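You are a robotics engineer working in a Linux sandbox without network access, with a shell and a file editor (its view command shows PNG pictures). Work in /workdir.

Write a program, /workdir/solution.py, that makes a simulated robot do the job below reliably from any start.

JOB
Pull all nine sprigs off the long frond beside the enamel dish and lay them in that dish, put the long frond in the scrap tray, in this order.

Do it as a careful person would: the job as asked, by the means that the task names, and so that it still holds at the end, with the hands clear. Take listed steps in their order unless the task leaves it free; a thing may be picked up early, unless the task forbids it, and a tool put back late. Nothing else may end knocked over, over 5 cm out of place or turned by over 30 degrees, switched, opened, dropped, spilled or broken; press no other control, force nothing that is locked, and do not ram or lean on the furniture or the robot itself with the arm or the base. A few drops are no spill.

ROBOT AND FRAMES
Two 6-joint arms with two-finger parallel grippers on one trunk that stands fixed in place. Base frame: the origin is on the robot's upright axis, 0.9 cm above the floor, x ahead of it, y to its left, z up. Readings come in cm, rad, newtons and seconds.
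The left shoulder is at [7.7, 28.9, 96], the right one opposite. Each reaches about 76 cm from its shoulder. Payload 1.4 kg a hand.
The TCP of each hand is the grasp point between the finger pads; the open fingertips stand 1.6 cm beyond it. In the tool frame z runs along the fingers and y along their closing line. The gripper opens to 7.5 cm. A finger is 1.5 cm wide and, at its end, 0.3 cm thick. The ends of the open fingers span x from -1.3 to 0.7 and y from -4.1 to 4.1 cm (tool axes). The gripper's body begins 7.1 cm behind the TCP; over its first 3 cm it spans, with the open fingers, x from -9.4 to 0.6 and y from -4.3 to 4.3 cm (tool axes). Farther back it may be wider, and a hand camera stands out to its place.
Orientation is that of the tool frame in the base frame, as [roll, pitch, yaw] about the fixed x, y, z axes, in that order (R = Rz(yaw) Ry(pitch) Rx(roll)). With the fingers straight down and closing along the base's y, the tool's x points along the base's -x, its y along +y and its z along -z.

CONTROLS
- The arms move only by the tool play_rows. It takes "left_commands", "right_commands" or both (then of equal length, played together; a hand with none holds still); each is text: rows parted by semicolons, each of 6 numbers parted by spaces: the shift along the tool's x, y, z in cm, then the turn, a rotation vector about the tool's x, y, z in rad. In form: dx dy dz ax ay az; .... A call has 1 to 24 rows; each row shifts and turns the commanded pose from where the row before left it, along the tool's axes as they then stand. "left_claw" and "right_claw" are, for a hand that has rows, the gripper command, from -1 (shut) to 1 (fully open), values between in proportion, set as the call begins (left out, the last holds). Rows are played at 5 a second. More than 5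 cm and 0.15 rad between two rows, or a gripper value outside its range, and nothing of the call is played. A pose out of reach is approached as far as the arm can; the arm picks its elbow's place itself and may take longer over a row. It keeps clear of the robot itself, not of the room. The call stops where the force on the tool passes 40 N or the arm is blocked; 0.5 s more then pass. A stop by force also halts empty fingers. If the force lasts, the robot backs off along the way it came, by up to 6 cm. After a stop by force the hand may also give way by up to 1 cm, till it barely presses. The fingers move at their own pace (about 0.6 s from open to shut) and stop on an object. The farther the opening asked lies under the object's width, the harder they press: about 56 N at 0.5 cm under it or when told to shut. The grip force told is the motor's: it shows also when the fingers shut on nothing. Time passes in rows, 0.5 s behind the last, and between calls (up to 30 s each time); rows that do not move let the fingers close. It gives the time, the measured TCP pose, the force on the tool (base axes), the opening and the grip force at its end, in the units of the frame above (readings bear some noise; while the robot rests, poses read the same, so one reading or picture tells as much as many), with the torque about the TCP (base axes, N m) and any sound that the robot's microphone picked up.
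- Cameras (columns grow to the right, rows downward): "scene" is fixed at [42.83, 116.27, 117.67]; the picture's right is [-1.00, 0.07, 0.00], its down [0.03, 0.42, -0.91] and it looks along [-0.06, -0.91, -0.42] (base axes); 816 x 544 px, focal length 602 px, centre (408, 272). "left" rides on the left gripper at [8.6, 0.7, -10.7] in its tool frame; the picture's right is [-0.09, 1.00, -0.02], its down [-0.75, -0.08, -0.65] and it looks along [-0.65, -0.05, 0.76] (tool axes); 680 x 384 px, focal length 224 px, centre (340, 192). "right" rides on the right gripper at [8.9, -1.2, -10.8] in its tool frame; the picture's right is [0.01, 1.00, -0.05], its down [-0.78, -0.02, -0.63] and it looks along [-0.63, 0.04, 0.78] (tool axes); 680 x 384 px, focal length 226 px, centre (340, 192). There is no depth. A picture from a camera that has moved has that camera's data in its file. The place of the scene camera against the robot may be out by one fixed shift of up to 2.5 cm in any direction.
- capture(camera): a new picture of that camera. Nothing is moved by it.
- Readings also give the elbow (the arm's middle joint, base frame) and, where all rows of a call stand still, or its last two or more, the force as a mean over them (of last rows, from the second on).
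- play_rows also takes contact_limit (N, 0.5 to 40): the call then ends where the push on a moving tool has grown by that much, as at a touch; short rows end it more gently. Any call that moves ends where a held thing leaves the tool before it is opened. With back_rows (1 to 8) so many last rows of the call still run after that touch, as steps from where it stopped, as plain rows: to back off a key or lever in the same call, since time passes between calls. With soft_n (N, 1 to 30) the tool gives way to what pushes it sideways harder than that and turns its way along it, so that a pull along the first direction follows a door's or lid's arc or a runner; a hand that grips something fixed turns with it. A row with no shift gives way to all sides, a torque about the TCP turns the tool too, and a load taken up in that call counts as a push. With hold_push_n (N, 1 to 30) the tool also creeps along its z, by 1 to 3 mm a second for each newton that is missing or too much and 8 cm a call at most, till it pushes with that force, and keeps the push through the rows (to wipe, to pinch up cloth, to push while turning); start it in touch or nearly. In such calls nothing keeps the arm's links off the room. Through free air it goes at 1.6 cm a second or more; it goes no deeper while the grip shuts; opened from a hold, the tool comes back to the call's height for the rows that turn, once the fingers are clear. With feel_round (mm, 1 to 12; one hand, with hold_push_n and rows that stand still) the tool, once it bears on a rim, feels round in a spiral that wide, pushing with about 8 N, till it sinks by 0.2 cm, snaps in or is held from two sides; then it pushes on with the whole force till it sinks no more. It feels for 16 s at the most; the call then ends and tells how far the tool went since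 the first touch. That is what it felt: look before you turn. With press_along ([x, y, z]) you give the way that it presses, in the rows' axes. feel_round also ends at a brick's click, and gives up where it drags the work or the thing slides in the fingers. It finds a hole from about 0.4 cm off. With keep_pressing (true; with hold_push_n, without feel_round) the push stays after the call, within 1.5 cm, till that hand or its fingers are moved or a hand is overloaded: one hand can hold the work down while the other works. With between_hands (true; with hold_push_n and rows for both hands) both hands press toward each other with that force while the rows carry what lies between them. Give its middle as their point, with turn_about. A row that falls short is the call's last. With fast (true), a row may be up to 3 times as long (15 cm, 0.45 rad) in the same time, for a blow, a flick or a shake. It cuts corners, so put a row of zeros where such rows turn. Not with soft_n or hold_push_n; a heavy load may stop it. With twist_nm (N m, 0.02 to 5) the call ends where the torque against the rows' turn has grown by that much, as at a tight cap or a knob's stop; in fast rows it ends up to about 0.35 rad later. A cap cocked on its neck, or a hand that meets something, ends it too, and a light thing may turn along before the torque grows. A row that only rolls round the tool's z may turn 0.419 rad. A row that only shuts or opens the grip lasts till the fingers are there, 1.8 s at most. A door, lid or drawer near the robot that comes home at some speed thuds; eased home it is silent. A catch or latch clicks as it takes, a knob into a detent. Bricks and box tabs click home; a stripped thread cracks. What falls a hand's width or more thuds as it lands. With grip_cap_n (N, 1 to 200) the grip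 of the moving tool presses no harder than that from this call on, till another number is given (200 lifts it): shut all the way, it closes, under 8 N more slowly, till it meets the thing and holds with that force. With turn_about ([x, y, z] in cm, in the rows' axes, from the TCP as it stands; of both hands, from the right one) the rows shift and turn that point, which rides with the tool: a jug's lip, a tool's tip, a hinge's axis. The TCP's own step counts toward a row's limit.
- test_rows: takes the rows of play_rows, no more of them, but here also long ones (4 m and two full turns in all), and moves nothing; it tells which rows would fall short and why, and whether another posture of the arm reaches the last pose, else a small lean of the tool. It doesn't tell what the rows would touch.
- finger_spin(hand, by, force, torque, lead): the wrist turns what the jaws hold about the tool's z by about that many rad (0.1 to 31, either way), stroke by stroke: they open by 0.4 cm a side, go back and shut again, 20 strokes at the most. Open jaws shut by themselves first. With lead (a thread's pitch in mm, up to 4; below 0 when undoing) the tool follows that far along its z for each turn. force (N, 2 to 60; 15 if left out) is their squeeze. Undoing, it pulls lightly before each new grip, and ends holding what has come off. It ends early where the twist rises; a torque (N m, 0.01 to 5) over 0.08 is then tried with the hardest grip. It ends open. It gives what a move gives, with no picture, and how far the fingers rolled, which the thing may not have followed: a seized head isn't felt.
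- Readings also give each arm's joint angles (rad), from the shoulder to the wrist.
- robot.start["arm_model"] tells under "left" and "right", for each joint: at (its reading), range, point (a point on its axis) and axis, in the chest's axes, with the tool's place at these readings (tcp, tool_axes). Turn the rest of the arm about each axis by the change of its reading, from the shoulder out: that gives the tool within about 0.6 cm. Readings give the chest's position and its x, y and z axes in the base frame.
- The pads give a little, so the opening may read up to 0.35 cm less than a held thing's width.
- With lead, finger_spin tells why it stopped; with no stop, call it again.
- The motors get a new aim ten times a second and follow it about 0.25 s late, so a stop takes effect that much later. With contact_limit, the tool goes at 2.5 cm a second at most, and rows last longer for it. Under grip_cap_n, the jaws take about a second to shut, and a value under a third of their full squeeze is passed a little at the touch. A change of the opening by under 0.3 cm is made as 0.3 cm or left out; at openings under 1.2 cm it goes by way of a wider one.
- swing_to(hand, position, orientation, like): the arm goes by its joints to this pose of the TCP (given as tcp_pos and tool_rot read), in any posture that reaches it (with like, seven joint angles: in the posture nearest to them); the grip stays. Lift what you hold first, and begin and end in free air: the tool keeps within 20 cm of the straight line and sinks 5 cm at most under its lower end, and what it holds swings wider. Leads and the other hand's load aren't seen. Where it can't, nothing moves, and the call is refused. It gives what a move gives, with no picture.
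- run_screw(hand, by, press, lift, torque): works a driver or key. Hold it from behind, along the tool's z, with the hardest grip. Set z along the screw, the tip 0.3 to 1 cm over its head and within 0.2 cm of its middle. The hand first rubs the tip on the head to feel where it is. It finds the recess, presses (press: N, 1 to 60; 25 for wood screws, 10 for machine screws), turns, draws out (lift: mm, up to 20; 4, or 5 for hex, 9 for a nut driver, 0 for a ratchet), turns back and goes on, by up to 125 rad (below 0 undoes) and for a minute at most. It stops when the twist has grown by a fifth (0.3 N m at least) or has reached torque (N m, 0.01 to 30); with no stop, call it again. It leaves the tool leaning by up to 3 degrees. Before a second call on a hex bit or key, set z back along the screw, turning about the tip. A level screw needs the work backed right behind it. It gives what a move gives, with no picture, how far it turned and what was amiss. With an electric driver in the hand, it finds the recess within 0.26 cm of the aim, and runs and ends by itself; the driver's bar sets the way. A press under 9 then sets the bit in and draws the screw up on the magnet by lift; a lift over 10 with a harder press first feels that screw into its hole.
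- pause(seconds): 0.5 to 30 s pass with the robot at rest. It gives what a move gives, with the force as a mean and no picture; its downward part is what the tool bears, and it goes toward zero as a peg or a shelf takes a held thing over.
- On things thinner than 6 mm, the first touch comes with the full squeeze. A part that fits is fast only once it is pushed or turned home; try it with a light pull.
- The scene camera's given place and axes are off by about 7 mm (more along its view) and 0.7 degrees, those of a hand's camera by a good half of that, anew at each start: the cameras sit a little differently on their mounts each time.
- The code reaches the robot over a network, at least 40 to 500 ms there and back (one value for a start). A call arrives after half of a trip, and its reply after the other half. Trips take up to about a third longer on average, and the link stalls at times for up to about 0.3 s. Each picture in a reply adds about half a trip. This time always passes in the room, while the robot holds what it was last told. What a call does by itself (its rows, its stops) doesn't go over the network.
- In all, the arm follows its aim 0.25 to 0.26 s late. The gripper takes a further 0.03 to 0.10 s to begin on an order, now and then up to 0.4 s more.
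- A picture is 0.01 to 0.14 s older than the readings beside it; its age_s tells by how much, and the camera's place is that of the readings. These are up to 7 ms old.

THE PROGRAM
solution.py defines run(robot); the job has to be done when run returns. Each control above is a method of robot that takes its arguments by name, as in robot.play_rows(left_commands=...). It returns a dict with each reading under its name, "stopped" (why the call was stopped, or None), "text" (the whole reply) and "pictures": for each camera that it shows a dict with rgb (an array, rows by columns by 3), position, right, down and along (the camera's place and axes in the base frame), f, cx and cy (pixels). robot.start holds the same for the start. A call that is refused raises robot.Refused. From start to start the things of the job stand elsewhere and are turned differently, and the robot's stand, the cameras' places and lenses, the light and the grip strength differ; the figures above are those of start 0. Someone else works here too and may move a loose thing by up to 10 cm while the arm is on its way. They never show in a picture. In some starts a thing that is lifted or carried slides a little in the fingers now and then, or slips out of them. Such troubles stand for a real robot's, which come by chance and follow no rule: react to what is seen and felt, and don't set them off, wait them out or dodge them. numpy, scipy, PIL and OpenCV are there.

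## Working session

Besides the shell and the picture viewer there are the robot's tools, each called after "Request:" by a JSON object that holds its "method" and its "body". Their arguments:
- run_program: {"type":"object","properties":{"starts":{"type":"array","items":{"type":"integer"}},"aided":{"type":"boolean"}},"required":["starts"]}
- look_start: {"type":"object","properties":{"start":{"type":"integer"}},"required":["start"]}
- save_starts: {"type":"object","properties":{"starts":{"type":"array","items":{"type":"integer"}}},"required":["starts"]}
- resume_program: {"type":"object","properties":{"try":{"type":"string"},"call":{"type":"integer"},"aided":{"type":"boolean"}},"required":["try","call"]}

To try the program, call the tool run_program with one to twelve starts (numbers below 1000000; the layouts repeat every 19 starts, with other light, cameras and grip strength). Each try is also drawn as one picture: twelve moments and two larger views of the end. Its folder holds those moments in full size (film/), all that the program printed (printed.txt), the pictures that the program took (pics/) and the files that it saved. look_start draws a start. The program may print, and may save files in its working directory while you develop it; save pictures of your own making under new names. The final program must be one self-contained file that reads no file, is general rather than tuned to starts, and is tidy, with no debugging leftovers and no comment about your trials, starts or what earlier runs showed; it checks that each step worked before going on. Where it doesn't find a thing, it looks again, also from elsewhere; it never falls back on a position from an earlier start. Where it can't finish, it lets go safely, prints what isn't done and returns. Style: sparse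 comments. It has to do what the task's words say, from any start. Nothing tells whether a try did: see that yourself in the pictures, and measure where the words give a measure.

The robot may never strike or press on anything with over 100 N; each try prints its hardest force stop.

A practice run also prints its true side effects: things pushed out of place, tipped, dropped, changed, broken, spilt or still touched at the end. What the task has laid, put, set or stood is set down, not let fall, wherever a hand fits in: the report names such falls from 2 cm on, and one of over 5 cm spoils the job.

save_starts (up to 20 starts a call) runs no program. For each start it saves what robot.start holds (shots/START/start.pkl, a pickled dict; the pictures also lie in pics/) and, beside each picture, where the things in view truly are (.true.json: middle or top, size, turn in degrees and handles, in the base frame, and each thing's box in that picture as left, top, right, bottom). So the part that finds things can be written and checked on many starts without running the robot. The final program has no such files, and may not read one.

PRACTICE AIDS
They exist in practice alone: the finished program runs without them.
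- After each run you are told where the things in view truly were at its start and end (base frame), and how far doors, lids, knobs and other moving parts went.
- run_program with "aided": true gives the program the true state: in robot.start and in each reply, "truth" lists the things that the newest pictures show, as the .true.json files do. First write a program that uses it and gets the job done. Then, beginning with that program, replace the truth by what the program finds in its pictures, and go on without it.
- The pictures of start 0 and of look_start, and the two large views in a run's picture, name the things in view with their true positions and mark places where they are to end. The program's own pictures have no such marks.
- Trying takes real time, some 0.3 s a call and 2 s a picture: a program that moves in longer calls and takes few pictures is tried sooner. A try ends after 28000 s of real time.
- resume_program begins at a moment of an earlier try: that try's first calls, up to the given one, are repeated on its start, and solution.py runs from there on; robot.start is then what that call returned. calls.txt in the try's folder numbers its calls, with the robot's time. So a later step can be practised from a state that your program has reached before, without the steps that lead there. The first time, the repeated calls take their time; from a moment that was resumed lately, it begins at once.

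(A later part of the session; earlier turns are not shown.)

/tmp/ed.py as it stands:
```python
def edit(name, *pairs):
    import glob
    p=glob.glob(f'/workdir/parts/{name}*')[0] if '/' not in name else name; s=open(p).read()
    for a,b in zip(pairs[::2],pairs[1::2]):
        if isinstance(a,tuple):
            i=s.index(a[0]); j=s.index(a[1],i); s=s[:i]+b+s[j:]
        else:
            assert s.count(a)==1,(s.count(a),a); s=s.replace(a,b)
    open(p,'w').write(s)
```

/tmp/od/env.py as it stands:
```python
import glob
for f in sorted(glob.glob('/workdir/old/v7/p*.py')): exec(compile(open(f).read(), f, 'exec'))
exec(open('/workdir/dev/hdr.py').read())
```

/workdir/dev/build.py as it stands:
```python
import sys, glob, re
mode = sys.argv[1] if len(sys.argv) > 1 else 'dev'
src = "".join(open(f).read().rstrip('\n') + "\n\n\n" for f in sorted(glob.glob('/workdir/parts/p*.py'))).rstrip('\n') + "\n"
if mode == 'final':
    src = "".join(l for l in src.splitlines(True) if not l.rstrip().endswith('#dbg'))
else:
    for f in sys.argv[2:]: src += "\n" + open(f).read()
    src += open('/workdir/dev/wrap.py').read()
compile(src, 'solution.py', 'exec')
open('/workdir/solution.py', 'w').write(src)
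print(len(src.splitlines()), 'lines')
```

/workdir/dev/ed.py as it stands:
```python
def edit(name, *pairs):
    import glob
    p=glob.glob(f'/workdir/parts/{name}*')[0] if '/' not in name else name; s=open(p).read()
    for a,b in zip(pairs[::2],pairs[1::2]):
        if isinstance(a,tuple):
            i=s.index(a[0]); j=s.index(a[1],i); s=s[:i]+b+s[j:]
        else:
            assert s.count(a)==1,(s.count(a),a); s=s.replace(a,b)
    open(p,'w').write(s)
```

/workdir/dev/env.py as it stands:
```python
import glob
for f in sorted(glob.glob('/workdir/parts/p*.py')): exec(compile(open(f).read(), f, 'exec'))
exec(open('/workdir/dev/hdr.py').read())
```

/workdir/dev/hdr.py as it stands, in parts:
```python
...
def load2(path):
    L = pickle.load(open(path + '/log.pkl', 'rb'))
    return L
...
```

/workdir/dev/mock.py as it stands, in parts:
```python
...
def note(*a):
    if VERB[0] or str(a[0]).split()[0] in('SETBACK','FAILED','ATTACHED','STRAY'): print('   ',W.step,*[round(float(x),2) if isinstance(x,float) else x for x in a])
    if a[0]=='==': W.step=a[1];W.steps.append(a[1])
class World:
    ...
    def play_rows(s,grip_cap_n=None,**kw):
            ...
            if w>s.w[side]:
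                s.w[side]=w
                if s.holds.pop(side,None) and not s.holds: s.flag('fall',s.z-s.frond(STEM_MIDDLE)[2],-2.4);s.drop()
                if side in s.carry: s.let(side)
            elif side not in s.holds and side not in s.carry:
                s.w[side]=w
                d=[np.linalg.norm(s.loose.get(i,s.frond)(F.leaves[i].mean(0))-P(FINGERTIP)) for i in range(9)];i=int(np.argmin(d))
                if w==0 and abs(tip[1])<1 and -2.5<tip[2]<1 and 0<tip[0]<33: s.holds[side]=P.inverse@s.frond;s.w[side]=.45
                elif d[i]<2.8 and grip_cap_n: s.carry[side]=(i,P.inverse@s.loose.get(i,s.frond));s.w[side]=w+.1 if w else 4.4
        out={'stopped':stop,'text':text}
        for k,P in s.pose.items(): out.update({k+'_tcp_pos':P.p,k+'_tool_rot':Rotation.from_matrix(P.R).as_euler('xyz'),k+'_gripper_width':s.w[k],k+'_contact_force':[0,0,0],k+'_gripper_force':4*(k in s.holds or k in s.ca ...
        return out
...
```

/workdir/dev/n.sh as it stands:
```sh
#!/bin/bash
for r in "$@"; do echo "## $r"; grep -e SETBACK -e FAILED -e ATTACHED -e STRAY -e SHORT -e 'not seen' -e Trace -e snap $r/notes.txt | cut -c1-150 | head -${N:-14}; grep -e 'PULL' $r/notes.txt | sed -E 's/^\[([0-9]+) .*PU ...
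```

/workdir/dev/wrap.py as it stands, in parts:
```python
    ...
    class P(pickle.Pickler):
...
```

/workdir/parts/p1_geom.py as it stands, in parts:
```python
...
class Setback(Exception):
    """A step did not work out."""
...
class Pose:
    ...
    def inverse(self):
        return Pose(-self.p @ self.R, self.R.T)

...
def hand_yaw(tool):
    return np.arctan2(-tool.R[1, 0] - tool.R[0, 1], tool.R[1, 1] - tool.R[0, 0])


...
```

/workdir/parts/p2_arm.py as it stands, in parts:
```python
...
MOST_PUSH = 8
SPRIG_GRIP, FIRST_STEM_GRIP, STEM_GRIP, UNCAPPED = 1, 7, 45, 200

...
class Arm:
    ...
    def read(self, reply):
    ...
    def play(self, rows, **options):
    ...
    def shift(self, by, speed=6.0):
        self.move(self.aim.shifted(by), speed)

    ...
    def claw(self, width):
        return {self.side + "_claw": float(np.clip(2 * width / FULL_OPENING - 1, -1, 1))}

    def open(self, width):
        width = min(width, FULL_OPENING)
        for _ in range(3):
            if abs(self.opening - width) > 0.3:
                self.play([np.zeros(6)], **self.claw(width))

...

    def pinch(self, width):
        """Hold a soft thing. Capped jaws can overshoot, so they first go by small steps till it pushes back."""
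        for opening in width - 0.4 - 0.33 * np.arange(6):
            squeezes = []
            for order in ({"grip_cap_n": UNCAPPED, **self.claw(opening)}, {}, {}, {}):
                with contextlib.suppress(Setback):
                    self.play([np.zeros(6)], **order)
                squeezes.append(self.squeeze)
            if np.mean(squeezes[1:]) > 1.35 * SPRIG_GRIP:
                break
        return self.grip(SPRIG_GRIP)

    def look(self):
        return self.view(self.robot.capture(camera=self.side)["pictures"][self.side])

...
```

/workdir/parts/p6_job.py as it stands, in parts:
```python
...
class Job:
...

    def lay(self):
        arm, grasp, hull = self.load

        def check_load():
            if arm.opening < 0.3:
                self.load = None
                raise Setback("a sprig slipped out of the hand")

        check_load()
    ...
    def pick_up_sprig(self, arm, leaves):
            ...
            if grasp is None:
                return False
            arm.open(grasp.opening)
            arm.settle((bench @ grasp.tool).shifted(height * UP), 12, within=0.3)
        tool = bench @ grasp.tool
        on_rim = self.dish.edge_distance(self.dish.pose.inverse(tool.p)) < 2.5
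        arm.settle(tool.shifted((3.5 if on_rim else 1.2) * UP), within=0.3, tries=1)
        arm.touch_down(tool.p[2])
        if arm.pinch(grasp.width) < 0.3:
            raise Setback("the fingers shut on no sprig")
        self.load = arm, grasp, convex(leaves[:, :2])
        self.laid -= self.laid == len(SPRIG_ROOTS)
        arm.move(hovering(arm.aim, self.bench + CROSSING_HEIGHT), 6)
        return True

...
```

Request:
{"method": "resume_program", "body": {"try": "046_start148", "call": 119}}

```text
start 148: the program ran to its end; ended at 331 s after 160 calls; force stops 0; side effects: long frond is still touched; long sprig is still touched; picture: runs/059_start148/film.png
truly, at the start (base frame, cm): enamel dish middle [39.5, 14.2, 77.0], turned 100.0 degrees; leafy sprig middle [52.4, -32.7, 76.4], turned 115.0 degrees; leafy sprig middle [44.5, -36.9, 76.4], turned 115.0 degrees; leafy sprig middle [48.7, -26.0, 76.4], turned 115.0 degrees; leafy sprig middle [41.4, -29.8, 76.4], turned 115.0 degrees; leafy sprig middle [45.1, -19.2, 76.4], turned 115.0 degrees; leafy sprig middle [38.6, -22.0, 76.4], turned 115.0 degrees; leafy sprig middle [42.2, -13.2, 76.4], turned 115.0 degrees; leafy sprig middle [36.1, -15.4, 76.4], turned 115.0 degrees; leafy sprig middle [36.5, -9.7, 76.4], turned 115.0 degrees; long frond middle [45.3, -27.9, 75.8], turned 115.0 degrees; scrap tray top [31.0, 50.4, 75.9], turned 94.0 degrees
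truly, at the end (base frame, cm): enamel dish middle [39.5, 14.2, 77.0], turned 100.0 degrees; leafy sprig middle [51.4, -16.0, 81.1], turned 97.0 degrees; leafy sprig middle [42.6, -17.5, 81.3], turned 97.0 degrees; leafy sprig middle [50.1, -8.6, 81.1], turned 97.0 degrees; leafy sprig middle [41.9, -9.8, 81.2], turned 97.0 degrees; leafy sprig middle [48.8, -0.9, 81.1], turned 97.0 degrees; leafy sprig middle [41.8, -1.5, 81.2], turned 97.0 degrees; leafy sprig middle [48.0, 5.7, 81.0], turned 97.0 degrees; leafy sprig middle [41.5, 5.5, 81.2], turned 97.0 degrees; long frond middle [46.2, -9.2, 80.5], turned 97.0 degrees; steel bowl middle [66.2, 23.0, 82.0], turned 96.0 degrees; large steel basin middle [75.2, -9.9, 82.9], turned 132.0 degrees
->4.55 4.39/1.0S(0.9) 4.39/2.0 4.39/2.1 d=0.02 4.39/1.7(0.8) 4.39/2.2 4.39/1.7 4.39/1.6
->4.65 4.66/0.6(1.7) 4.68/1.2 4.68/0.8 d=0.06 4.68/1.1(0.7) 4.68/0.8 4.68/0.9 4.68/0.3
->4.65 4.66/0.6(1.7) 4.66/1.3 4.66/0.1 d=0.1 4.54/1.2(1.5) 4.54/1.3 4.54/1.4 4.54/1.1
->4.53 4.41/1.8S(0.9) 4.41/2.0 4.41/1.8 d=0.15 4.16/2.9(1.0) 4.16/3.8 4.16/3.8 4.16/3.1
->4.63 4.72/0.2(1.8) 4.54/1.1 4.56/1.0 d=0.2 4.28/1.9S(0.9) 4.28/2.5 4.28/2.4 4.28/2.9
->4.63 4.6/0.3S(1.0) 4.6/0.5 4.6/0.9 d=0.02 4.6/0.9(5.6) 4.6/0.8 4.6/0.5 4.6/0.9
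->4.63 4.62/0.5S(1.0) 4.62/0.2 4.62/0.6 d=0.06 4.62/0.7(5.5) 4.62/1.0 4.62/0.8 4.62/0.4
->4.63 4.62/0.5S(1.0) 4.62/0.4 4.62/0.8 d=0.1 4.43/1.8(1.3) 4.43/1.3 4.43/1.3 4.43/1.7
->4.63 4.64/0.9(1.6) 4.66/0.7 4.66/1.1 d=0.15 4.39/1.7(1.0) 4.39/2.3 4.39/2.0 4.39/2.0
->4.63 4.6/0.2(1.0) 4.6/0.8 4.6/0.9 d=0.2 4.33/1.7(1.0) 4.35/1.9 4.35/2.0 4.35/2.6
->4.63 4.43/1.6S(1.1) 4.72/0.1 4.56/1.0 d=0.02 4.56/1.4(0.9) 4.56/1.3 4.56/0.9 4.56/1.1
->4.63 4.72/0.0(1.8) 4.62/0.0 4.64/1.6 d=0.06 4.62/1.3(1.3) 4.62/0.6 4.62/1.2 4.62/1.3
->4.73 4.72/0.3(0.9) 4.72/0.8 4.72/0.2 d=0.1 4.62/1.4(1.5) 4.62/1.1 4.62/1.4 4.62/1.1
->4.61 4.43/2.0S(0.9) 4.72/0.1 4.56/1.0 d=0.15 4.28/1.9(1.0) 4.28/3.1 4.28/3.0 4.28/2.4
->4.61 4.6/0.2S(1.0) 4.6/0.6 4.6/1.4 d=0.2 4.33/1.8S(0.9) 4.35/2.7 4.35/1.8 4.35/2.2
->4.61 4.43/1.3S(1.1) 4.72/0.0 4.64/0.0 d=0.02 4.64/1.5(0.8) 4.64/0.5 4.64/0.5 4.64/1.2
->4.49 4.47/0.7S(1.2) 4.47/1.5 4.47/1.1 d=0.06 4.41/2.1(1.5) 4.41/2.0 4.41/2.1 4.41/2.0
->4.49 4.41/1.4S(1.0) 4.43/1.9 4.41/1.7 d=0.1 4.12/6.9S(1.2) 3.55/12.4 4.37/1.6 4.3/1.0
->4.59 4.6/0.0(0.9) 4.6/0.0 4.6/0.0 d=0.15 4.6/0.1(0.8) 4.6/0.2 4.6/0.2 4.6/0.1
->4.47 4.49/0.2(1.0) 4.49/0.2 4.49/0.0 d=0.2 4.22/1.8(1.3) 4.22/1.2 4.22/1.7 4.22/1.3
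```

```bash
cd /workdir; python3 - <<'E'
exec(open('/workdir/dev/ed.py').read())
edit('p2',
"SPRIG_GRIP, FIRST_STEM_GRIP, STEM_GRIP, UNCAPPED = 1, 7, 45, 200","SLACK_GRIP, SPRIG_GRIP, FIRST_STEM_GRIP, STEM_GRIP, UNCAPPED = 0.8, 1.35, 7, 45, 200\nNARROWEST_SPRIG = 2.8",
("    def pinch(self, width):","    def look(self):"),
'''    def feel(self, **order):
        """The jaws' force after a row at rest. Jaws that sink into something soft may report having lost it."""
        with contextlib.suppress(Setback):
            self.play([np.zeros(6)], **order)
        return self.squeeze

    def pinch(self, width, force=SPRIG_GRIP):
        """Close on a sprig by the smallest steps till it pushes back, as a capped grip can overshoot."""
        while self.opening > NARROWEST_SPRIG:
            before = self.opening
            if before < width + 0.4 and np.median([self.feel() for _ in range(3)]) > force:
                return True
            self.feel(grip_cap_n=UNCAPPED, **self.claw(min(self.opening - 0.2, width - 0.1)))
        return False

''',
'''        while self.opening > NARROWEST_SPRIG:
            before = self.opening
            if before < width + 0.4 and np.median([self.feel() for _ in range(3)]) > force:
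                return True
''','''        for _ in range(14):
            if self.opening < NARROWEST_SPRIG:
                break
            if self.opening < width + 0.4 and np.median([self.feel() for _ in range(3)]) > force:
                return True
''')
edit('p6',("        with contextlib.suppress(Setback):\n            arm.pinch","    def lay(self):"),
'''        held = arm.pinch(grasp.width)
        width = arm.opening  #dbg
        for puller, pull in pulls:
            if arm.pops > pops or not held or arm.pushing or self.holder.pushing:
                break
            with contextlib.suppress(Setback):
                puller.shift(pull, 3)
            held = arm.pinch(grasp.width, SLACK_GRIP if arm.pops > pops else SPRIG_GRIP)
            done += 1  #dbg
        note("   PULL", sprig, round(np.degrees(hand_yaw(grasp.tool))), round(float(grasp.width), 1), locals().get("width"), arm.opening, done, arm.pops - pops)  #dbg
        if arm.pops > pops or (not held and self.tries[sprig] > 1):
            self.attached.remove(sprig)
        if arm.pops == pops or not held:
            arm.open(grasp.opening)
            raise Setback("no sprig came away in the fingers")

''',
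"            if arm.opening < 0.3:\n                self.load","            if not arm.pinch(arm.opening, SLACK_GRIP):\n                self.load",
"        if arm.pinch(grasp.width) < 0.3:\n","        if not arm.pinch(grasp.width + 0.7):\n")
edit('/workdir/dev/mock.py',"elif d[i]<2.8 and grip_cap_n: s.carry[side]=(i,P.inverse@s.loose.get(i,s.frond));s.w[side]=w+.1 if w else 4.4","elif d[i]<2.8 and grip_cap_n and 3.5<w<4.3: s.carry[side]=(i,P.inverse@s.loose.get(i,s.frond))")
E
python3 dev/build.py dev; python3 dev/mock.py slip 3
```

```text
1946 lines
    pluck SETBACK the frond slipped out of the hand
    lay SETBACK a sprig slipped out of the hand
    pluck SETBACK the frond slipped out of the hand
    scrap_stem SETBACK the frond slipped out of the hand
3 in dish 9 stem -2.4 regrips 2 783s 580 calls 95 pics cpu 42 pick_up_frond/frond-rim:1.11 pluck/hands:1.56 scrap_stem/fall:-2.6
```

Request:
{"method": "run_program", "body": {"starts": [141,142,143,147,148,150], "aided": true}}

```text
start 141: the program ran to its end; ended at 917 s after 662 calls; force stops 0; side effects: none; picture: runs/060_start141/film.png
truly, at the start (base frame, cm): enamel dish middle [45.7, 20.7, 76.4], turned 96.0 degrees; leafy sprig middle [57.8, -27.8, 75.8], turned 103.0 degrees; leafy sprig middle [49.2, -30.3, 75.8], turned 103.0 degrees; leafy sprig middle [55.6, -20.6, 75.8], turned 103.0 degrees; leafy sprig middle [47.6, -22.8, 75.8], turned 103.0 degrees; leafy sprig middle [53.5, -13.1, 75.8], turned 103.0 degrees; leafy sprig middle [46.6, -14.5, 75.8], turned 103.0 degrees; leafy sprig middle [51.9, -6.7, 75.8], turned 103.0 degrees; leafy sprig middle [45.5, -7.6, 75.8], turned 103.0 degrees; leafy sprig middle [47.1, -2.0, 75.8], turned 103.0 degrees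; long frond middle [51.8, -21.7, 75.2], turned 103.0 degrees; scrap tray top [41.8, 57.6, 75.3], turned 81.0 degrees
truly, at the end (base frame, cm): enamel dish middle [45.7, 20.7, 76.4], turned 96.0 degrees; leafy sprig middle [43.5, 20.8, 76.2], turned -117.0 degrees; leafy sprig middle [40.9, 15.9, 77.1], turned 54.0 degrees; leafy sprig middle [51.2, 20.3, 76.2], turned -25.0 degrees; leafy sprig middle [46.5, 26.6, 76.4], turned 63.0 degrees; leafy sprig middle [46.8, 16.0, 76.2], turned 98.0 degrees; leafy sprig middle [40.1, 26.1, 76.2], turned 76.0 degrees; leafy sprig middle [48.4, 31.4, 76.2], turned 91.0 degrees; leafy sprig middle [47.3, 11.0, 76.2], turned 98.0 degrees; leafy sprig middle [42.3, 32.4, 76.2], turned 150.0 degrees; long frond middle [43.0, 57.4, 75.6], turned -98.0 degrees; scrap tray top [41.8, 57.7, 75.3], turned 81.0 degrees; scrap tray middle [41.8, 57.7, 76.7], turned 81.0 degrees; moringa sprig middle [61.4, 66.8, 76.3], turned 94.0 degrees; moringa sprig middle [62.3, 68.9, 77.4], turned 94.0 degrees; moringa sprig middle [66.5, 64.7, 77.7], turned 94.0 degrees

start 142: the program ran to its end; ended at 653 s after 534 calls; force stops 0; side effects: none; picture: runs/060_start142/film.png
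truly, at the start (base frame, cm): enamel dish middle [41.5, 17.0, 75.7], turned 85.0 degrees; leafy sprig middle [52.2, -29.8, 75.1], turned 96.0 degrees; leafy sprig middle [43.4, -31.1, 75.1], turned 96.0 degrees; leafy sprig middle [51.0, -22.3, 75.1], turned 96.0 degrees; leafy sprig middle [42.8, -23.4, 75.1], turned 96.0 degrees; leafy sprig middle [49.9, -14.6, 75.1], turned 96.0 degrees; leafy sprig middle [42.8, -15.1, 75.1], turned 96.0 degrees; leafy sprig middle [49.1, -8.0, 75.1], turned 96.0 degrees; leafy sprig middle [42.6, -8.1, 75.1], turned 96.0 degrees; leafy sprig middle [44.9, -2.8, 75.1], turned 96.0 degrees; long frond middle [47.1, -22.9, 74.5], turned 96.0 degrees; scrap tray top [42.2, 53.1, 74.6], turned 108.0 degrees; steel bowl middle [71.9, 27.6, 80.8], turned 97.0 degrees; scrap tray middle [42.2, 53.1, 76.0], turned 108.0 degrees
truly, at the end (base frame, cm): enamel dish middle [42.1, 17.1, 75.7], turned 85.0 degrees; leafy sprig middle [40.6, 8.8, 75.5], turned -136.0 degrees; leafy sprig middle [46.4, 12.4, 75.5], turned 13.0 degrees; leafy sprig middle [39.1, 13.5, 75.5], turned 56.0 degrees; leafy sprig middle [41.6, 18.2, 75.7], turned 102.0 degrees; leafy sprig middle [36.7, 22.4, 75.5], turned 158.0 degrees; leafy sprig middle [47.5, 20.8, 75.5], turned 15.0 degrees; leafy sprig middle [41.4, 24.1, 75.8], turned 126.0 degrees; leafy sprig middle [46.3, 26.0, 75.5], turned 15.0 degrees; leafy sprig middle [38.4, 27.9, 75.5], turned 134.0 degrees; long frond middle [43.4, 53.7, 74.9], turned -72.0 degrees; scrap tray top [42.1, 53.1, 74.6], turned 108.0 degrees; scrap tray middle [42.1, 53.1, 76.0], turned 108.0 degrees; moringa sprig middle [62.3, 63.0, 75.5], turned 88.0 degrees; moringa sprig middle [67.1, 60.4, 77.0], turned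 88.0 degrees; moringa sprig middle [67.2, 68.4, 79.0], turned 88.0 degrees

start 143: the program ran to its end; ended at 996 s after 774 calls; force stops 0; side effects: none; picture: runs/060_start143/film.png
truly, at the start (base frame, cm): enamel dish middle [41.2, 12.8, 77.0], turned 95.0 degrees; leafy sprig middle [42.0, -35.4, 76.4], turned 86.0 degrees; leafy sprig middle [33.0, -35.2, 76.4], turned 86.0 degrees; leafy sprig middle [42.0, -27.8, 76.4], turned 86.0 degrees; leafy sprig middle [33.7, -27.5, 76.4], turned 86.0 degrees; leafy sprig middle [42.2, -20.0, 76.4], turned 86.0 degrees; leafy sprig middle [35.1, -19.3, 76.4], turned 86.0 degrees; leafy sprig middle [42.5, -13.4, 76.4], turned 86.0 degrees; leafy sprig middle [36.1, -12.4, 76.4], turned 86.0 degrees; leafy sprig middle [39.2, -7.5, 76.4], turned 86.0 degrees; long frond middle [38.1, -27.7, 75.8], turned 86.0 degrees; scrap tray top [36.0, 49.0, 75.9], turned 95.0 degrees; steel bowl middle [68.7, 22.3, 82.0], turned 92.0 degrees; scrap tray middle [36.0, 49.0, 77.2], turned 95.0 degrees
truly, at the end (base frame, cm): enamel dish middle [41.2, 12.8, 77.0], turned 95.0 degrees; leafy sprig middle [43.7, 54.5, 76.4], turned 168.0 degrees; leafy sprig middle [45.8, 9.9, 76.8], turned 15.0 degrees; leafy sprig middle [36.5, 8.7, 76.8], turned 135.0 degrees; leafy sprig middle [45.3, 17.4, 76.8], turned 5.0 degrees; leafy sprig middle [41.0, 13.5, 76.9], turned 146.0 degrees; leafy sprig middle [35.1, 17.0, 76.8], turned 71.0 degrees; leafy sprig middle [40.5, 20.8, 76.8], turned 158.0 degrees; leafy sprig middle [44.7, 23.8, 76.8], turned 12.0 degrees; leafy sprig middle [35.5, 22.4, 76.8], turned 144.0 degrees; long frond middle [36.5, 48.9, 76.2], turned -82.0 degrees; scrap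 tray top [36.0, 49.1, 75.9], turned 95.0 degrees; scrap tray middle [36.0, 49.1, 77.2], turned 95.0 degrees; moringa sprig middle [56.1, 59.6, 76.8], turned 92.0 degrees; moringa sprig middle [57.0, 61.8, 77.9], turned 92.0 degrees; moringa sprig middle [61.0, 57.4, 78.3], turned 92.0 degrees

start 147: the program ran to its end; ended at 693 s after 579 calls; force stops 0; side effects: none; picture: runs/060_start147/film.png
truly, at the start (base frame, cm): enamel dish middle [46.1, 15.4, 76.3], turned 100.0 degrees; leafy sprig middle [50.5, -31.0, 75.7], turned 75.0 degrees; leafy sprig middle [41.8, -29.2, 75.7], turned 75.0 degrees; leafy sprig middle [52.0, -23.6, 75.7], turned 75.0 degrees; leafy sprig middle [43.9, -21.8, 75.7], turned 75.0 degrees; leafy sprig middle [53.6, -16.0, 75.7], turned 75.0 degrees; leafy sprig middle [46.8, -14.0, 75.7], turned 75.0 degrees; leafy sprig middle [55.2, -9.6, 75.7], turned 75.0 degrees; leafy sprig middle [49.1, -7.4, 75.7], turned 75.0 degrees; leafy sprig middle [53.0, -3.2, 75.7], turned 75.0 degrees; long frond middle [48.1, -22.8, 75.1], turned 75.0 degrees; scrap tray top [46.2, 57.1, 75.2], turned 81.0 degrees
truly, at the end (base frame, cm): enamel dish middle [46.1, 15.4, 76.3], turned 100.0 degrees; leafy sprig middle [46.8, 6.3, 76.1], turned -96.0 degrees; leafy sprig middle [51.7, 10.6, 76.4], turned 96.0 degrees; leafy sprig middle [42.4, 10.0, 76.1], turned 116.0 degrees; leafy sprig middle [47.7, 15.7, 76.1], turned 53.0 degrees; leafy sprig middle [41.3, 16.8, 76.3], turned 161.0 degrees; leafy sprig middle [51.3, 20.6, 76.1], turned 38.0 degrees; leafy sprig middle [43.9, 20.8, 76.4], turned 72.0 degrees; leafy sprig middle [49.1, 27.3, 76.1], turned 169.0 degrees; leafy sprig middle [40.0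, 24.3, 76.2], turned 149.0 degrees; long frond middle [48.1, 56.6, 75.5], turned -98.0 degrees; scrap tray top [45.9, 57.3, 75.2], turned 82.0 degrees; scrap tray middle [45.9, 57.3, 76.6], turned 82.0 degrees; moringa sprig middle [66.1, 62.0, 76.2], turned 89.0 degrees; moringa sprig middle [67.1, 64.1, 77.3], turned 89.0 degrees; moringa sprig middle [70.9, 59.5, 77.6], turned 89.0 degrees

start 148: the program ran to its end; ended at 684 s after 564 calls; force stops 0; side effects: none; picture: runs/060_start148/film.png
truly, at the start (base frame, cm): enamel dish middle [39.5, 14.2, 77.0], turned 100.0 degrees; leafy sprig middle [52.4, -32.7, 76.4], turned 115.0 degrees; leafy sprig middle [44.5, -36.9, 76.4], turned 115.0 degrees; leafy sprig middle [48.7, -26.0, 76.4], turned 115.0 degrees; leafy sprig middle [41.4, -29.8, 76.4], turned 115.0 degrees; leafy sprig middle [45.1, -19.2, 76.4], turned 115.0 degrees; leafy sprig middle [38.6, -22.0, 76.4], turned 115.0 degrees; leafy sprig middle [42.2, -13.2, 76.4], turned 115.0 degrees; leafy sprig middle [36.1, -15.4, 76.4], turned 115.0 degrees; leafy sprig middle [36.5, -9.7, 76.4], turned 115.0 degrees; long frond middle [45.3, -27.9, 75.8], turned 115.0 degrees; scrap tray top [31.0, 50.4, 75.9], turned 94.0 degrees
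truly, at the end (base frame, cm): enamel dish middle [39.8, 14.3, 77.0], turned 100.0 degrees; leafy sprig middle [39.5, 4.0, 77.0], turned -107.0 degrees; leafy sprig middle [35.5, 10.3, 76.8], turned 47.0 degrees; leafy sprig middle [43.2, 9.3, 76.8], turned 110.0 degrees; leafy sprig middle [39.3, 15.5, 76.8], turned 14.0 degrees; leafy sprig middle [44.3, 16.8, 76.8], turned 180.0 degrees; leafy sprig middle [34.3, 18.7, 76.8], turned 94.0 degrees; leafy sprig middle [39.1, 21.6, 76.8], turned 68.0 degrees; leafy sprig middle [44.1, 26.3, 76.8], turned 4.0 degrees; leafy sprig middle [33.8, 23.3, 76.8], turned 150.0 degrees; long frond middle [32.1, 50.9, 76.2], turned -85.0 degrees; scrap tray top [31.2, 50.8, 75.9], turned 93.0 degrees; scrap tray middle [31.2, 50.8, 77.2], turned 93.0 degrees; moringa sprig middle [51.9, 61.5, 77.9], turned 96.0 degrees; moringa sprig middle [56.2, 57.5, 78.3], turned 96.0 degrees; moringa sprig middle [54.0, 64.3, 78.6], turned 96.0 degrees

start 150: the program ran to its end; ended at 722 s after 582 calls; force stops 0; side effects: none; picture: runs/060_start150/film.png
truly, at the start (base frame, cm): enamel dish middle [39.5, 12.3, 77.0], turned 93.0 degrees; leafy sprig middle [49.7, -38.5, 76.4], turned 108.0 degrees; leafy sprig middle [41.3, -41.7, 76.4], turned 108.0 degrees; leafy sprig middle [46.8, -31.5, 76.4], turned 108.0 degrees; leafy sprig middle [39.1, -34.3, 76.4], turned 108.0 degrees; leafy sprig middle [44.1, -24.2, 76.4], turned 108.0 degrees; leafy sprig middle [37.3, -26.2, 76.4], turned 108.0 degrees; leafy sprig middle [41.9, -17.9, 76.4], turned 108.0 degrees; leafy sprig middle [35.6, -19.4, 76.4], turned 108.0 degrees; leafy sprig middle [36.6, -13.7, 76.4], turned 108.0 degrees; long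 frond middle [43.2, -32.9, 75.8], turned 108.0 degrees; scrap tray top [40.2, 48.2, 75.9], turned 101.0 degrees
truly, at the end (base frame, cm): enamel dish middle [39.6, 11.7, 77.0], turned 93.0 degrees; leafy sprig middle [43.6, 3.0, 77.0], turned -91.0 degrees; leafy sprig middle [36.7, 3.1, 76.8], turned 102.0 degrees; leafy sprig middle [41.8, 8.9, 76.8], turned 59.0 degrees; leafy sprig middle [35.2, 9.9, 77.0], turned -16.0 degrees; leafy sprig middle [42.6, 15.1, 76.8], turned -147.0 degrees; leafy sprig middle [34.2, 15.4, 76.8], turned 76.0 degrees; leafy sprig middle [40.0, 18.8, 77.1], turned 55.0 degrees; leafy sprig middle [44.0, 22.4, 76.8], turned 4.0 degrees; leafy sprig middle [34.8, 20.8, 76.8], turned 135.0 degrees; long frond middle [40.5, 48.8, 76.2], turned -79.0 degrees; scrap tray top [40.1, 48.2, 75.9], turned 100.0 degrees; scrap tray middle [40.1, 48.2, 77.2], turned 100.0 degrees; moringa sprig middle [56.2, 57.8, 76.8], turned 92.0 degrees; moringa sprig middle [57.1, 59.9, 77.9], turned 92.0 degrees; moringa sprig middle [61.1, 55.6, 78.3], turned 92.0 degrees
```

```bash
cd /workdir; sed -i "s/| cut -c1-150 | head/| grep -v 'in row 1 (left hand): the held' | cut -c1-150 | head/" dev/n.sh; N=22 bash dev/n.sh runs/060*; cat > dev/t64.py <<'E'
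exec(open('/workdir/dev/env.py').read())
import os
for run in sys.argv[1:]:
    L=load2(run);print(run)
    for l in open(run+'/notes.txt'):
        if 'PULL' not in l: continue
        p=l.split('PULL')[1].split();c=int(l.split()[0][1:])
        g=max(i for i in range(1,c) if 'left_tcp_pos' not in L[i])+1
        e=next(i for i in range(c+1,len(L)) if L[i]['call'][1].get('left_claw',-2)>-2 and 'grip_cap_n' not in L[i]['call'][1])
        G=[]
        for r in L[g:e]:
            if 'left_tcp_pos' not in r: continue
            pop='heard: pop' in r['text']
            if not G or pop or abs(G[-1][0]-r['left_gripper_width'])>.07: G.append([r['left_gripper_width'],[],pop])
            G[-1][1].append(r['left_gripper_force'])
        top=max(np.median(f) for w,f,_ in G if len(f)>1)
        if top>float(os.environ.get('F',0)) or G[-1][0]<3.2: print(c,' s'+p[0],p[1],p[2],*['P'*q+f"{w}/{np.median(f):.1f}"+'*'*(len(f)==1) for w,f,q in G if w>3.2 or max(f)>.5])
E
python3 dev/t64.py runs/060*
```

```text
## runs/060_start141
[150 220s] SETBACK no sprig came away in the fingers
[317 431s] SETBACK a sprig slipped out of the hand
[511 706s] SETBACK no sprig came away in the fingers
[568 789s] STRAY left [-22.16   0.81   0.9 ] 321 1836
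[572 795s] STRAY left [-22.58   0.55   0.9 ] 346 1674
[574 797s] STRAY left [-22.75   0.43   0.9 ] 357 1890
[578 802s]      SHORT left [ 0.21 -0.16  1.49] 0.14
[579 803s]      SHORT left [ 0.15 -0.17  1.71] 0.14
86:s8 175 4.4 4.0 4.0 2 1;149:s7 -115 5.0 2.51 2.51 0 1;190:s6 -70 4.6 3.98 3.98 2 1;238:s5 -110 4.7 4.03 4.04 2 1;287:s4 -70 5.3 4.64 4.64 2 1;397:s3 -110 4.9 4.25 4.25 1 1;443:s2 115 5.0 4.39 4.39 1 1;510:s1 -99 5.2 2.7 2.7 0 1;548:s0 115 5.0 4.32 4.32 1 1;
[662 916s] cpu 94.87
## runs/060_start142
82:s8 175 4.5 4.11 4.15 1 1;127:s7 -115 4.8 4.45 4.18 1 1;169:s6 -70 4.5 4.11 4.11 1 1;210:s5 -110 4.5 4.11 4.11 1 1;257:s4 -70 5.1 4.45 4.45 1 1;301:s3 -110 4.8 4.15 4.15 1 1;341:s2 -64 4.8 4.45 4.45 1 1;431:s1 -105 5.0 4.15 4.15 1 1;476:s0 105 5.0 4.35 4.35 1 1;
[534 653s] cpu 80.07
## runs/060_start143
[301 387s] SETBACK no sprig came away in the fingers
[369 461s] SETBACK no sprig came away in the fingers
[379 479s] ATTACHED [0, 1, 2, 3] -> [0, 1, 2, 3, 4] [0, 1, 2, 3] [ nan 0.76 0.78 0.84 0.79 0.01  nan  nan  nan]
[657 830s] SETBACK no sprig came away in the fingers
[726 913s] SETBACK no sprig came away in the fingers
[755 966s]    vessel not seen Tray (np.int64(126), np.int64(132), np.float64(0.22))
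85:s8 175 4.7 4.06 4.06 1 1;129:s7 -115 4.9 4.32 4.29 1 1;176:s6 -65 4.7 4.06 4.06 1 1;221:s5 -110 4.6 4.03 3.99 1 1;300:s4 -70 5.2 5.12 5.12 0 0;368:s4 -70 5.2 5.12 5.12 0 0;404:s3 -110 4.9 4.26 4.26 0 1;447:s4 -70 5.2 4.52 4.52 1 1;492:s2 -69 5.1 4.49 4.46 1 1;575:s1 -105 5.2 4.52 4.52 1 1;656:s0 105 5.2 5.12 5.12 0 0;725:s0 105 5.2 5.12 5.12 0 0;
[774 996s] cpu 92.06
## runs/060_start147
89:s8 175 4.6 3.96 3.96 1 1;134:s7 -115 4.8 4.22 4.22 1 1;180:s6 -65 4.6 3.89 3.89 1 1;226:s5 -110 4.5 3.89 3.89 1 1;271:s4 -70 5.1 4.7 4.68 1 1;323:s3 -110 4.7 4.1 4.08 1 1;371:s2 -69 5.1 4.46 4.46 1 1;467:s1 -105 5.0 4.39 4.39 0 1;515:s0 109 4.9 4.51 4.25 1 1;
[579 693s] cpu 90.4
## runs/060_start148
[441 531s]      HEARD play_rows heard: snap
85:s8 175 4.6 4.14 4.14 1 1;130:s7 -115 4.9 4.24 4.24 1 1;175:s6 -70 4.6 4.01 4.01 1 1;219:s5 -110 4.6 3.97 3.97 1 1;265:s4 111 5.2 4.54 4.51 1 1;359:s3 -110 4.8 4.22 4.22 1 1;407:s2 -69 5.2 4.56 4.56 1 1;448:s1 -99 5.2 4.51 4.51 0 1;500:s0 110 4.9 4.24 4.24 1 1;
[564 684s] cpu 81.65
## runs/060_start150
[189 239s]      SHORT left [-0.75 -1.63 -0.02] 0.64
[238 292s]      SHORT left [ 1.29 -1.22  0.31] 0.42
94:s8 175 4.6 3.98 3.98 2 1;144:s7 -115 4.8 4.16 4.16 2 1;192:s6 -65 4.6 4.26 4.0 2 1;245:s5 -110 4.5 4.14 3.89 3 1;292:s4 105 5.2 4.62 4.62 2 1;382:s3 -110 4.8 4.37 4.37 1 1;426:s2 -69 5.0 4.62 4.62 1 1;478:s1 -105 5.1 4.44 4.44 1 1;524:s0 105 5.0 4.35 4.35 1 1;
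[582 722s] cpu 75.63
runs/060_start141
86  s8 175 4.4 4.26/0.5 4.0/2.0 P4.0/1.9
149  s7 -115 5.0 P4.91/0.2 4.62/0.1 4.32/0.1 4.0/0.1 3.71/0.0 3.41/0.1
190  s6 -70 4.6 4.51/0.1 4.22/0.9 3.96/2.4 P3.96/2.7
238  s5 -110 4.7 4.58/0.0 4.29/0.7 4.03/1.9 P4.03/2.3
287  s4 -70 5.3 5.2/0.1 4.91/0.5 4.64/1.6 P4.65/0.2 4.32/0.1 4.0/0.1 3.71/0.0 3.41/0.1
397  s3 -110 4.9 4.78/0.0 4.51/0.8 4.25/2.3 P4.25/2.1
443  s2 115 5.0 4.95/0.0 4.67/0.6 4.39/1.7 P4.39/1.3
510  s1 -99 5.2 P5.1/0.1 4.8/0.1 4.5/0.1 4.2/0.1 3.9/0.1 3.6/0.1 3.3/0.1
548  s0 115 5.0 4.88/0.0 4.59/0.6 4.32/1.9 P4.32/1.8
runs/060_start142
82  s8 175 4.5 4.42/0.3 4.11/1.5 P4.11/1.3
127  s7 -115 4.8 4.73/0.7 4.42/1.4 P4.42/0.7 4.18/2.4
169  s6 -70 4.5 4.39/0.5 4.11/1.5 P4.11/1.1
210  s5 -110 4.5 4.42/0.4 4.11/1.6 P4.11/1.0
257  s4 -70 5.1 5.0/0.7 4.73/0.9 4.45/1.6 P4.45/1.9
301  s3 -110 4.8 4.66/0.9 4.39/1.3 4.15/3.0 P4.15/2.5
341  s2 -64 4.8 4.73/0.6 4.45/2.2 P4.45/1.6
431  s1 -105 5.0 4.93/0.1 4.66/0.9 4.45/1.2 4.15/2.1 P4.15/2.1
476  s0 105 5.0 4.9/0.2 4.62/0.6 4.35/1.8 P4.35/1.7
runs/060_start143
85  s8 175 4.7 4.59/0.1 4.32/0.9 4.06/2.2 P4.06/2.2
129  s7 -115 4.9 4.85/0.5 4.55/0.9 4.32/2.2 P4.29/1.8
176  s6 -65 4.7 4.59/0.0 4.32/0.8 4.06/2.4 P4.06/2.2
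221  s5 -110 4.6 4.55/0.2 4.26/0.6 4.03/2.3 P3.99/2.0
300  s4 -70 5.2 5.12/0.1
368  s4 -70 5.2 5.12/0.1
404  s3 -110 4.9 4.79/0.0 P4.52/0.6 4.26/2.1
447  s4 -70 5.2 5.05/0.6 4.79/0.9 4.52/2.0 P4.52/1.9
492  s2 -69 5.1 5.02/0.4 4.72/1.4 4.49/2.8 P4.46/2.4
575  s1 -105 5.2 5.12/0.1 4.82/0.5 4.52/1.4 P4.52/1.4
656  s0 105 5.2 5.12/0.1
725  s0 105 5.2 5.12/0.1
runs/060_start147
89  s8 175 4.6 4.51/0.2 4.22/1.1 3.96/2.0 P3.96/2.1
134  s7 -115 4.8 4.75/0.4 4.49/0.8 4.22/2.4 P4.22/2.1
180  s6 -65 4.6 4.42/0.5 4.15/0.9 3.89/2.8 P3.89/2.6
226  s5 -110 4.5 4.42/0.6 4.13/1.1 3.89/2.7 P3.89/2.4
271  s4 -70 5.1 4.99/0.4 4.7/1.2 P4.68/0.6 4.44/1.9
323  s3 -110 4.7 4.61/0.4 4.34/1.2 4.08/3.0 P4.08/2.7
371  s2 -69 5.1 4.99/0.6 4.73/1.2 4.46/2.1 P4.46/1.9
467  s1 -105 5.0 P4.92/0.2 4.66/0.9 4.39/2.2
515  s0 109 4.9 4.8/0.2 4.51/1.4 P4.51/0.6 4.25/1.7
runs/060_start148
85  s8 175 4.6 4.49/0.3 4.14/1.7 P4.14/1.5
130  s7 -115 4.9 4.81/0.1 4.51/0.4 4.24/2.4 P4.24/2.0
175  s6 -70 4.6 4.56/0.4 4.26/0.8 3.99/2.2 P4.01/2.4
219  s5 -110 4.6 4.49/0.1 4.22/1.2 3.95/2.5 P3.95/2.3
265  s4 111 5.2 5.06/0.8 4.79/0.9 4.54/2.8 P4.51/2.5
359  s3 -110 4.8 4.79/0.5 4.49/1.1 4.22/2.6 P4.22/2.1
407  s2 -69 5.2 5.1/0.4 4.83/0.9 4.56/2.3 P4.56/1.6
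448  s1 -99 5.2 P5.06/0.2 4.79/1.5 4.51/1.9 P4.54/2.5
500  s0 110 4.9 4.81/0.1 4.51/0.9 4.24/1.9 P4.24/1.7
runs/060_start150
94  s8 175 4.6 4.51/0.3 4.21/1.1 3.98/2.8 P3.98/2.6
144  s7 -115 4.8 4.67/0.7 4.39/1.5 4.16/3.1 P4.16/2.9
192  s6 -65 4.6 4.53/0.4 4.26/0.9 4.0/2.4 P4.0/2.5
245  s5 -110 4.5 4.42/1.0 4.14/1.5 3.89/3.0 P3.89/2.8
292  s4 105 5.2 5.17/0.1 4.9/0.7 4.62/1.9 P4.62/1.8
382  s3 -110 4.8 4.67/0.5 4.37/1.5 P4.37/1.4
426  s2 -69 5.0 4.9/0.4 4.62/1.9 P4.62/1.5 4.32/1.6
478  s1 -105 5.1 4.99/0.2 4.71/0.8 4.44/2.1 P4.44/1.8
524  s0 105 5.0 4.9/0.4 4.62/0.9 4.35/1.6 P4.35/1.3
```

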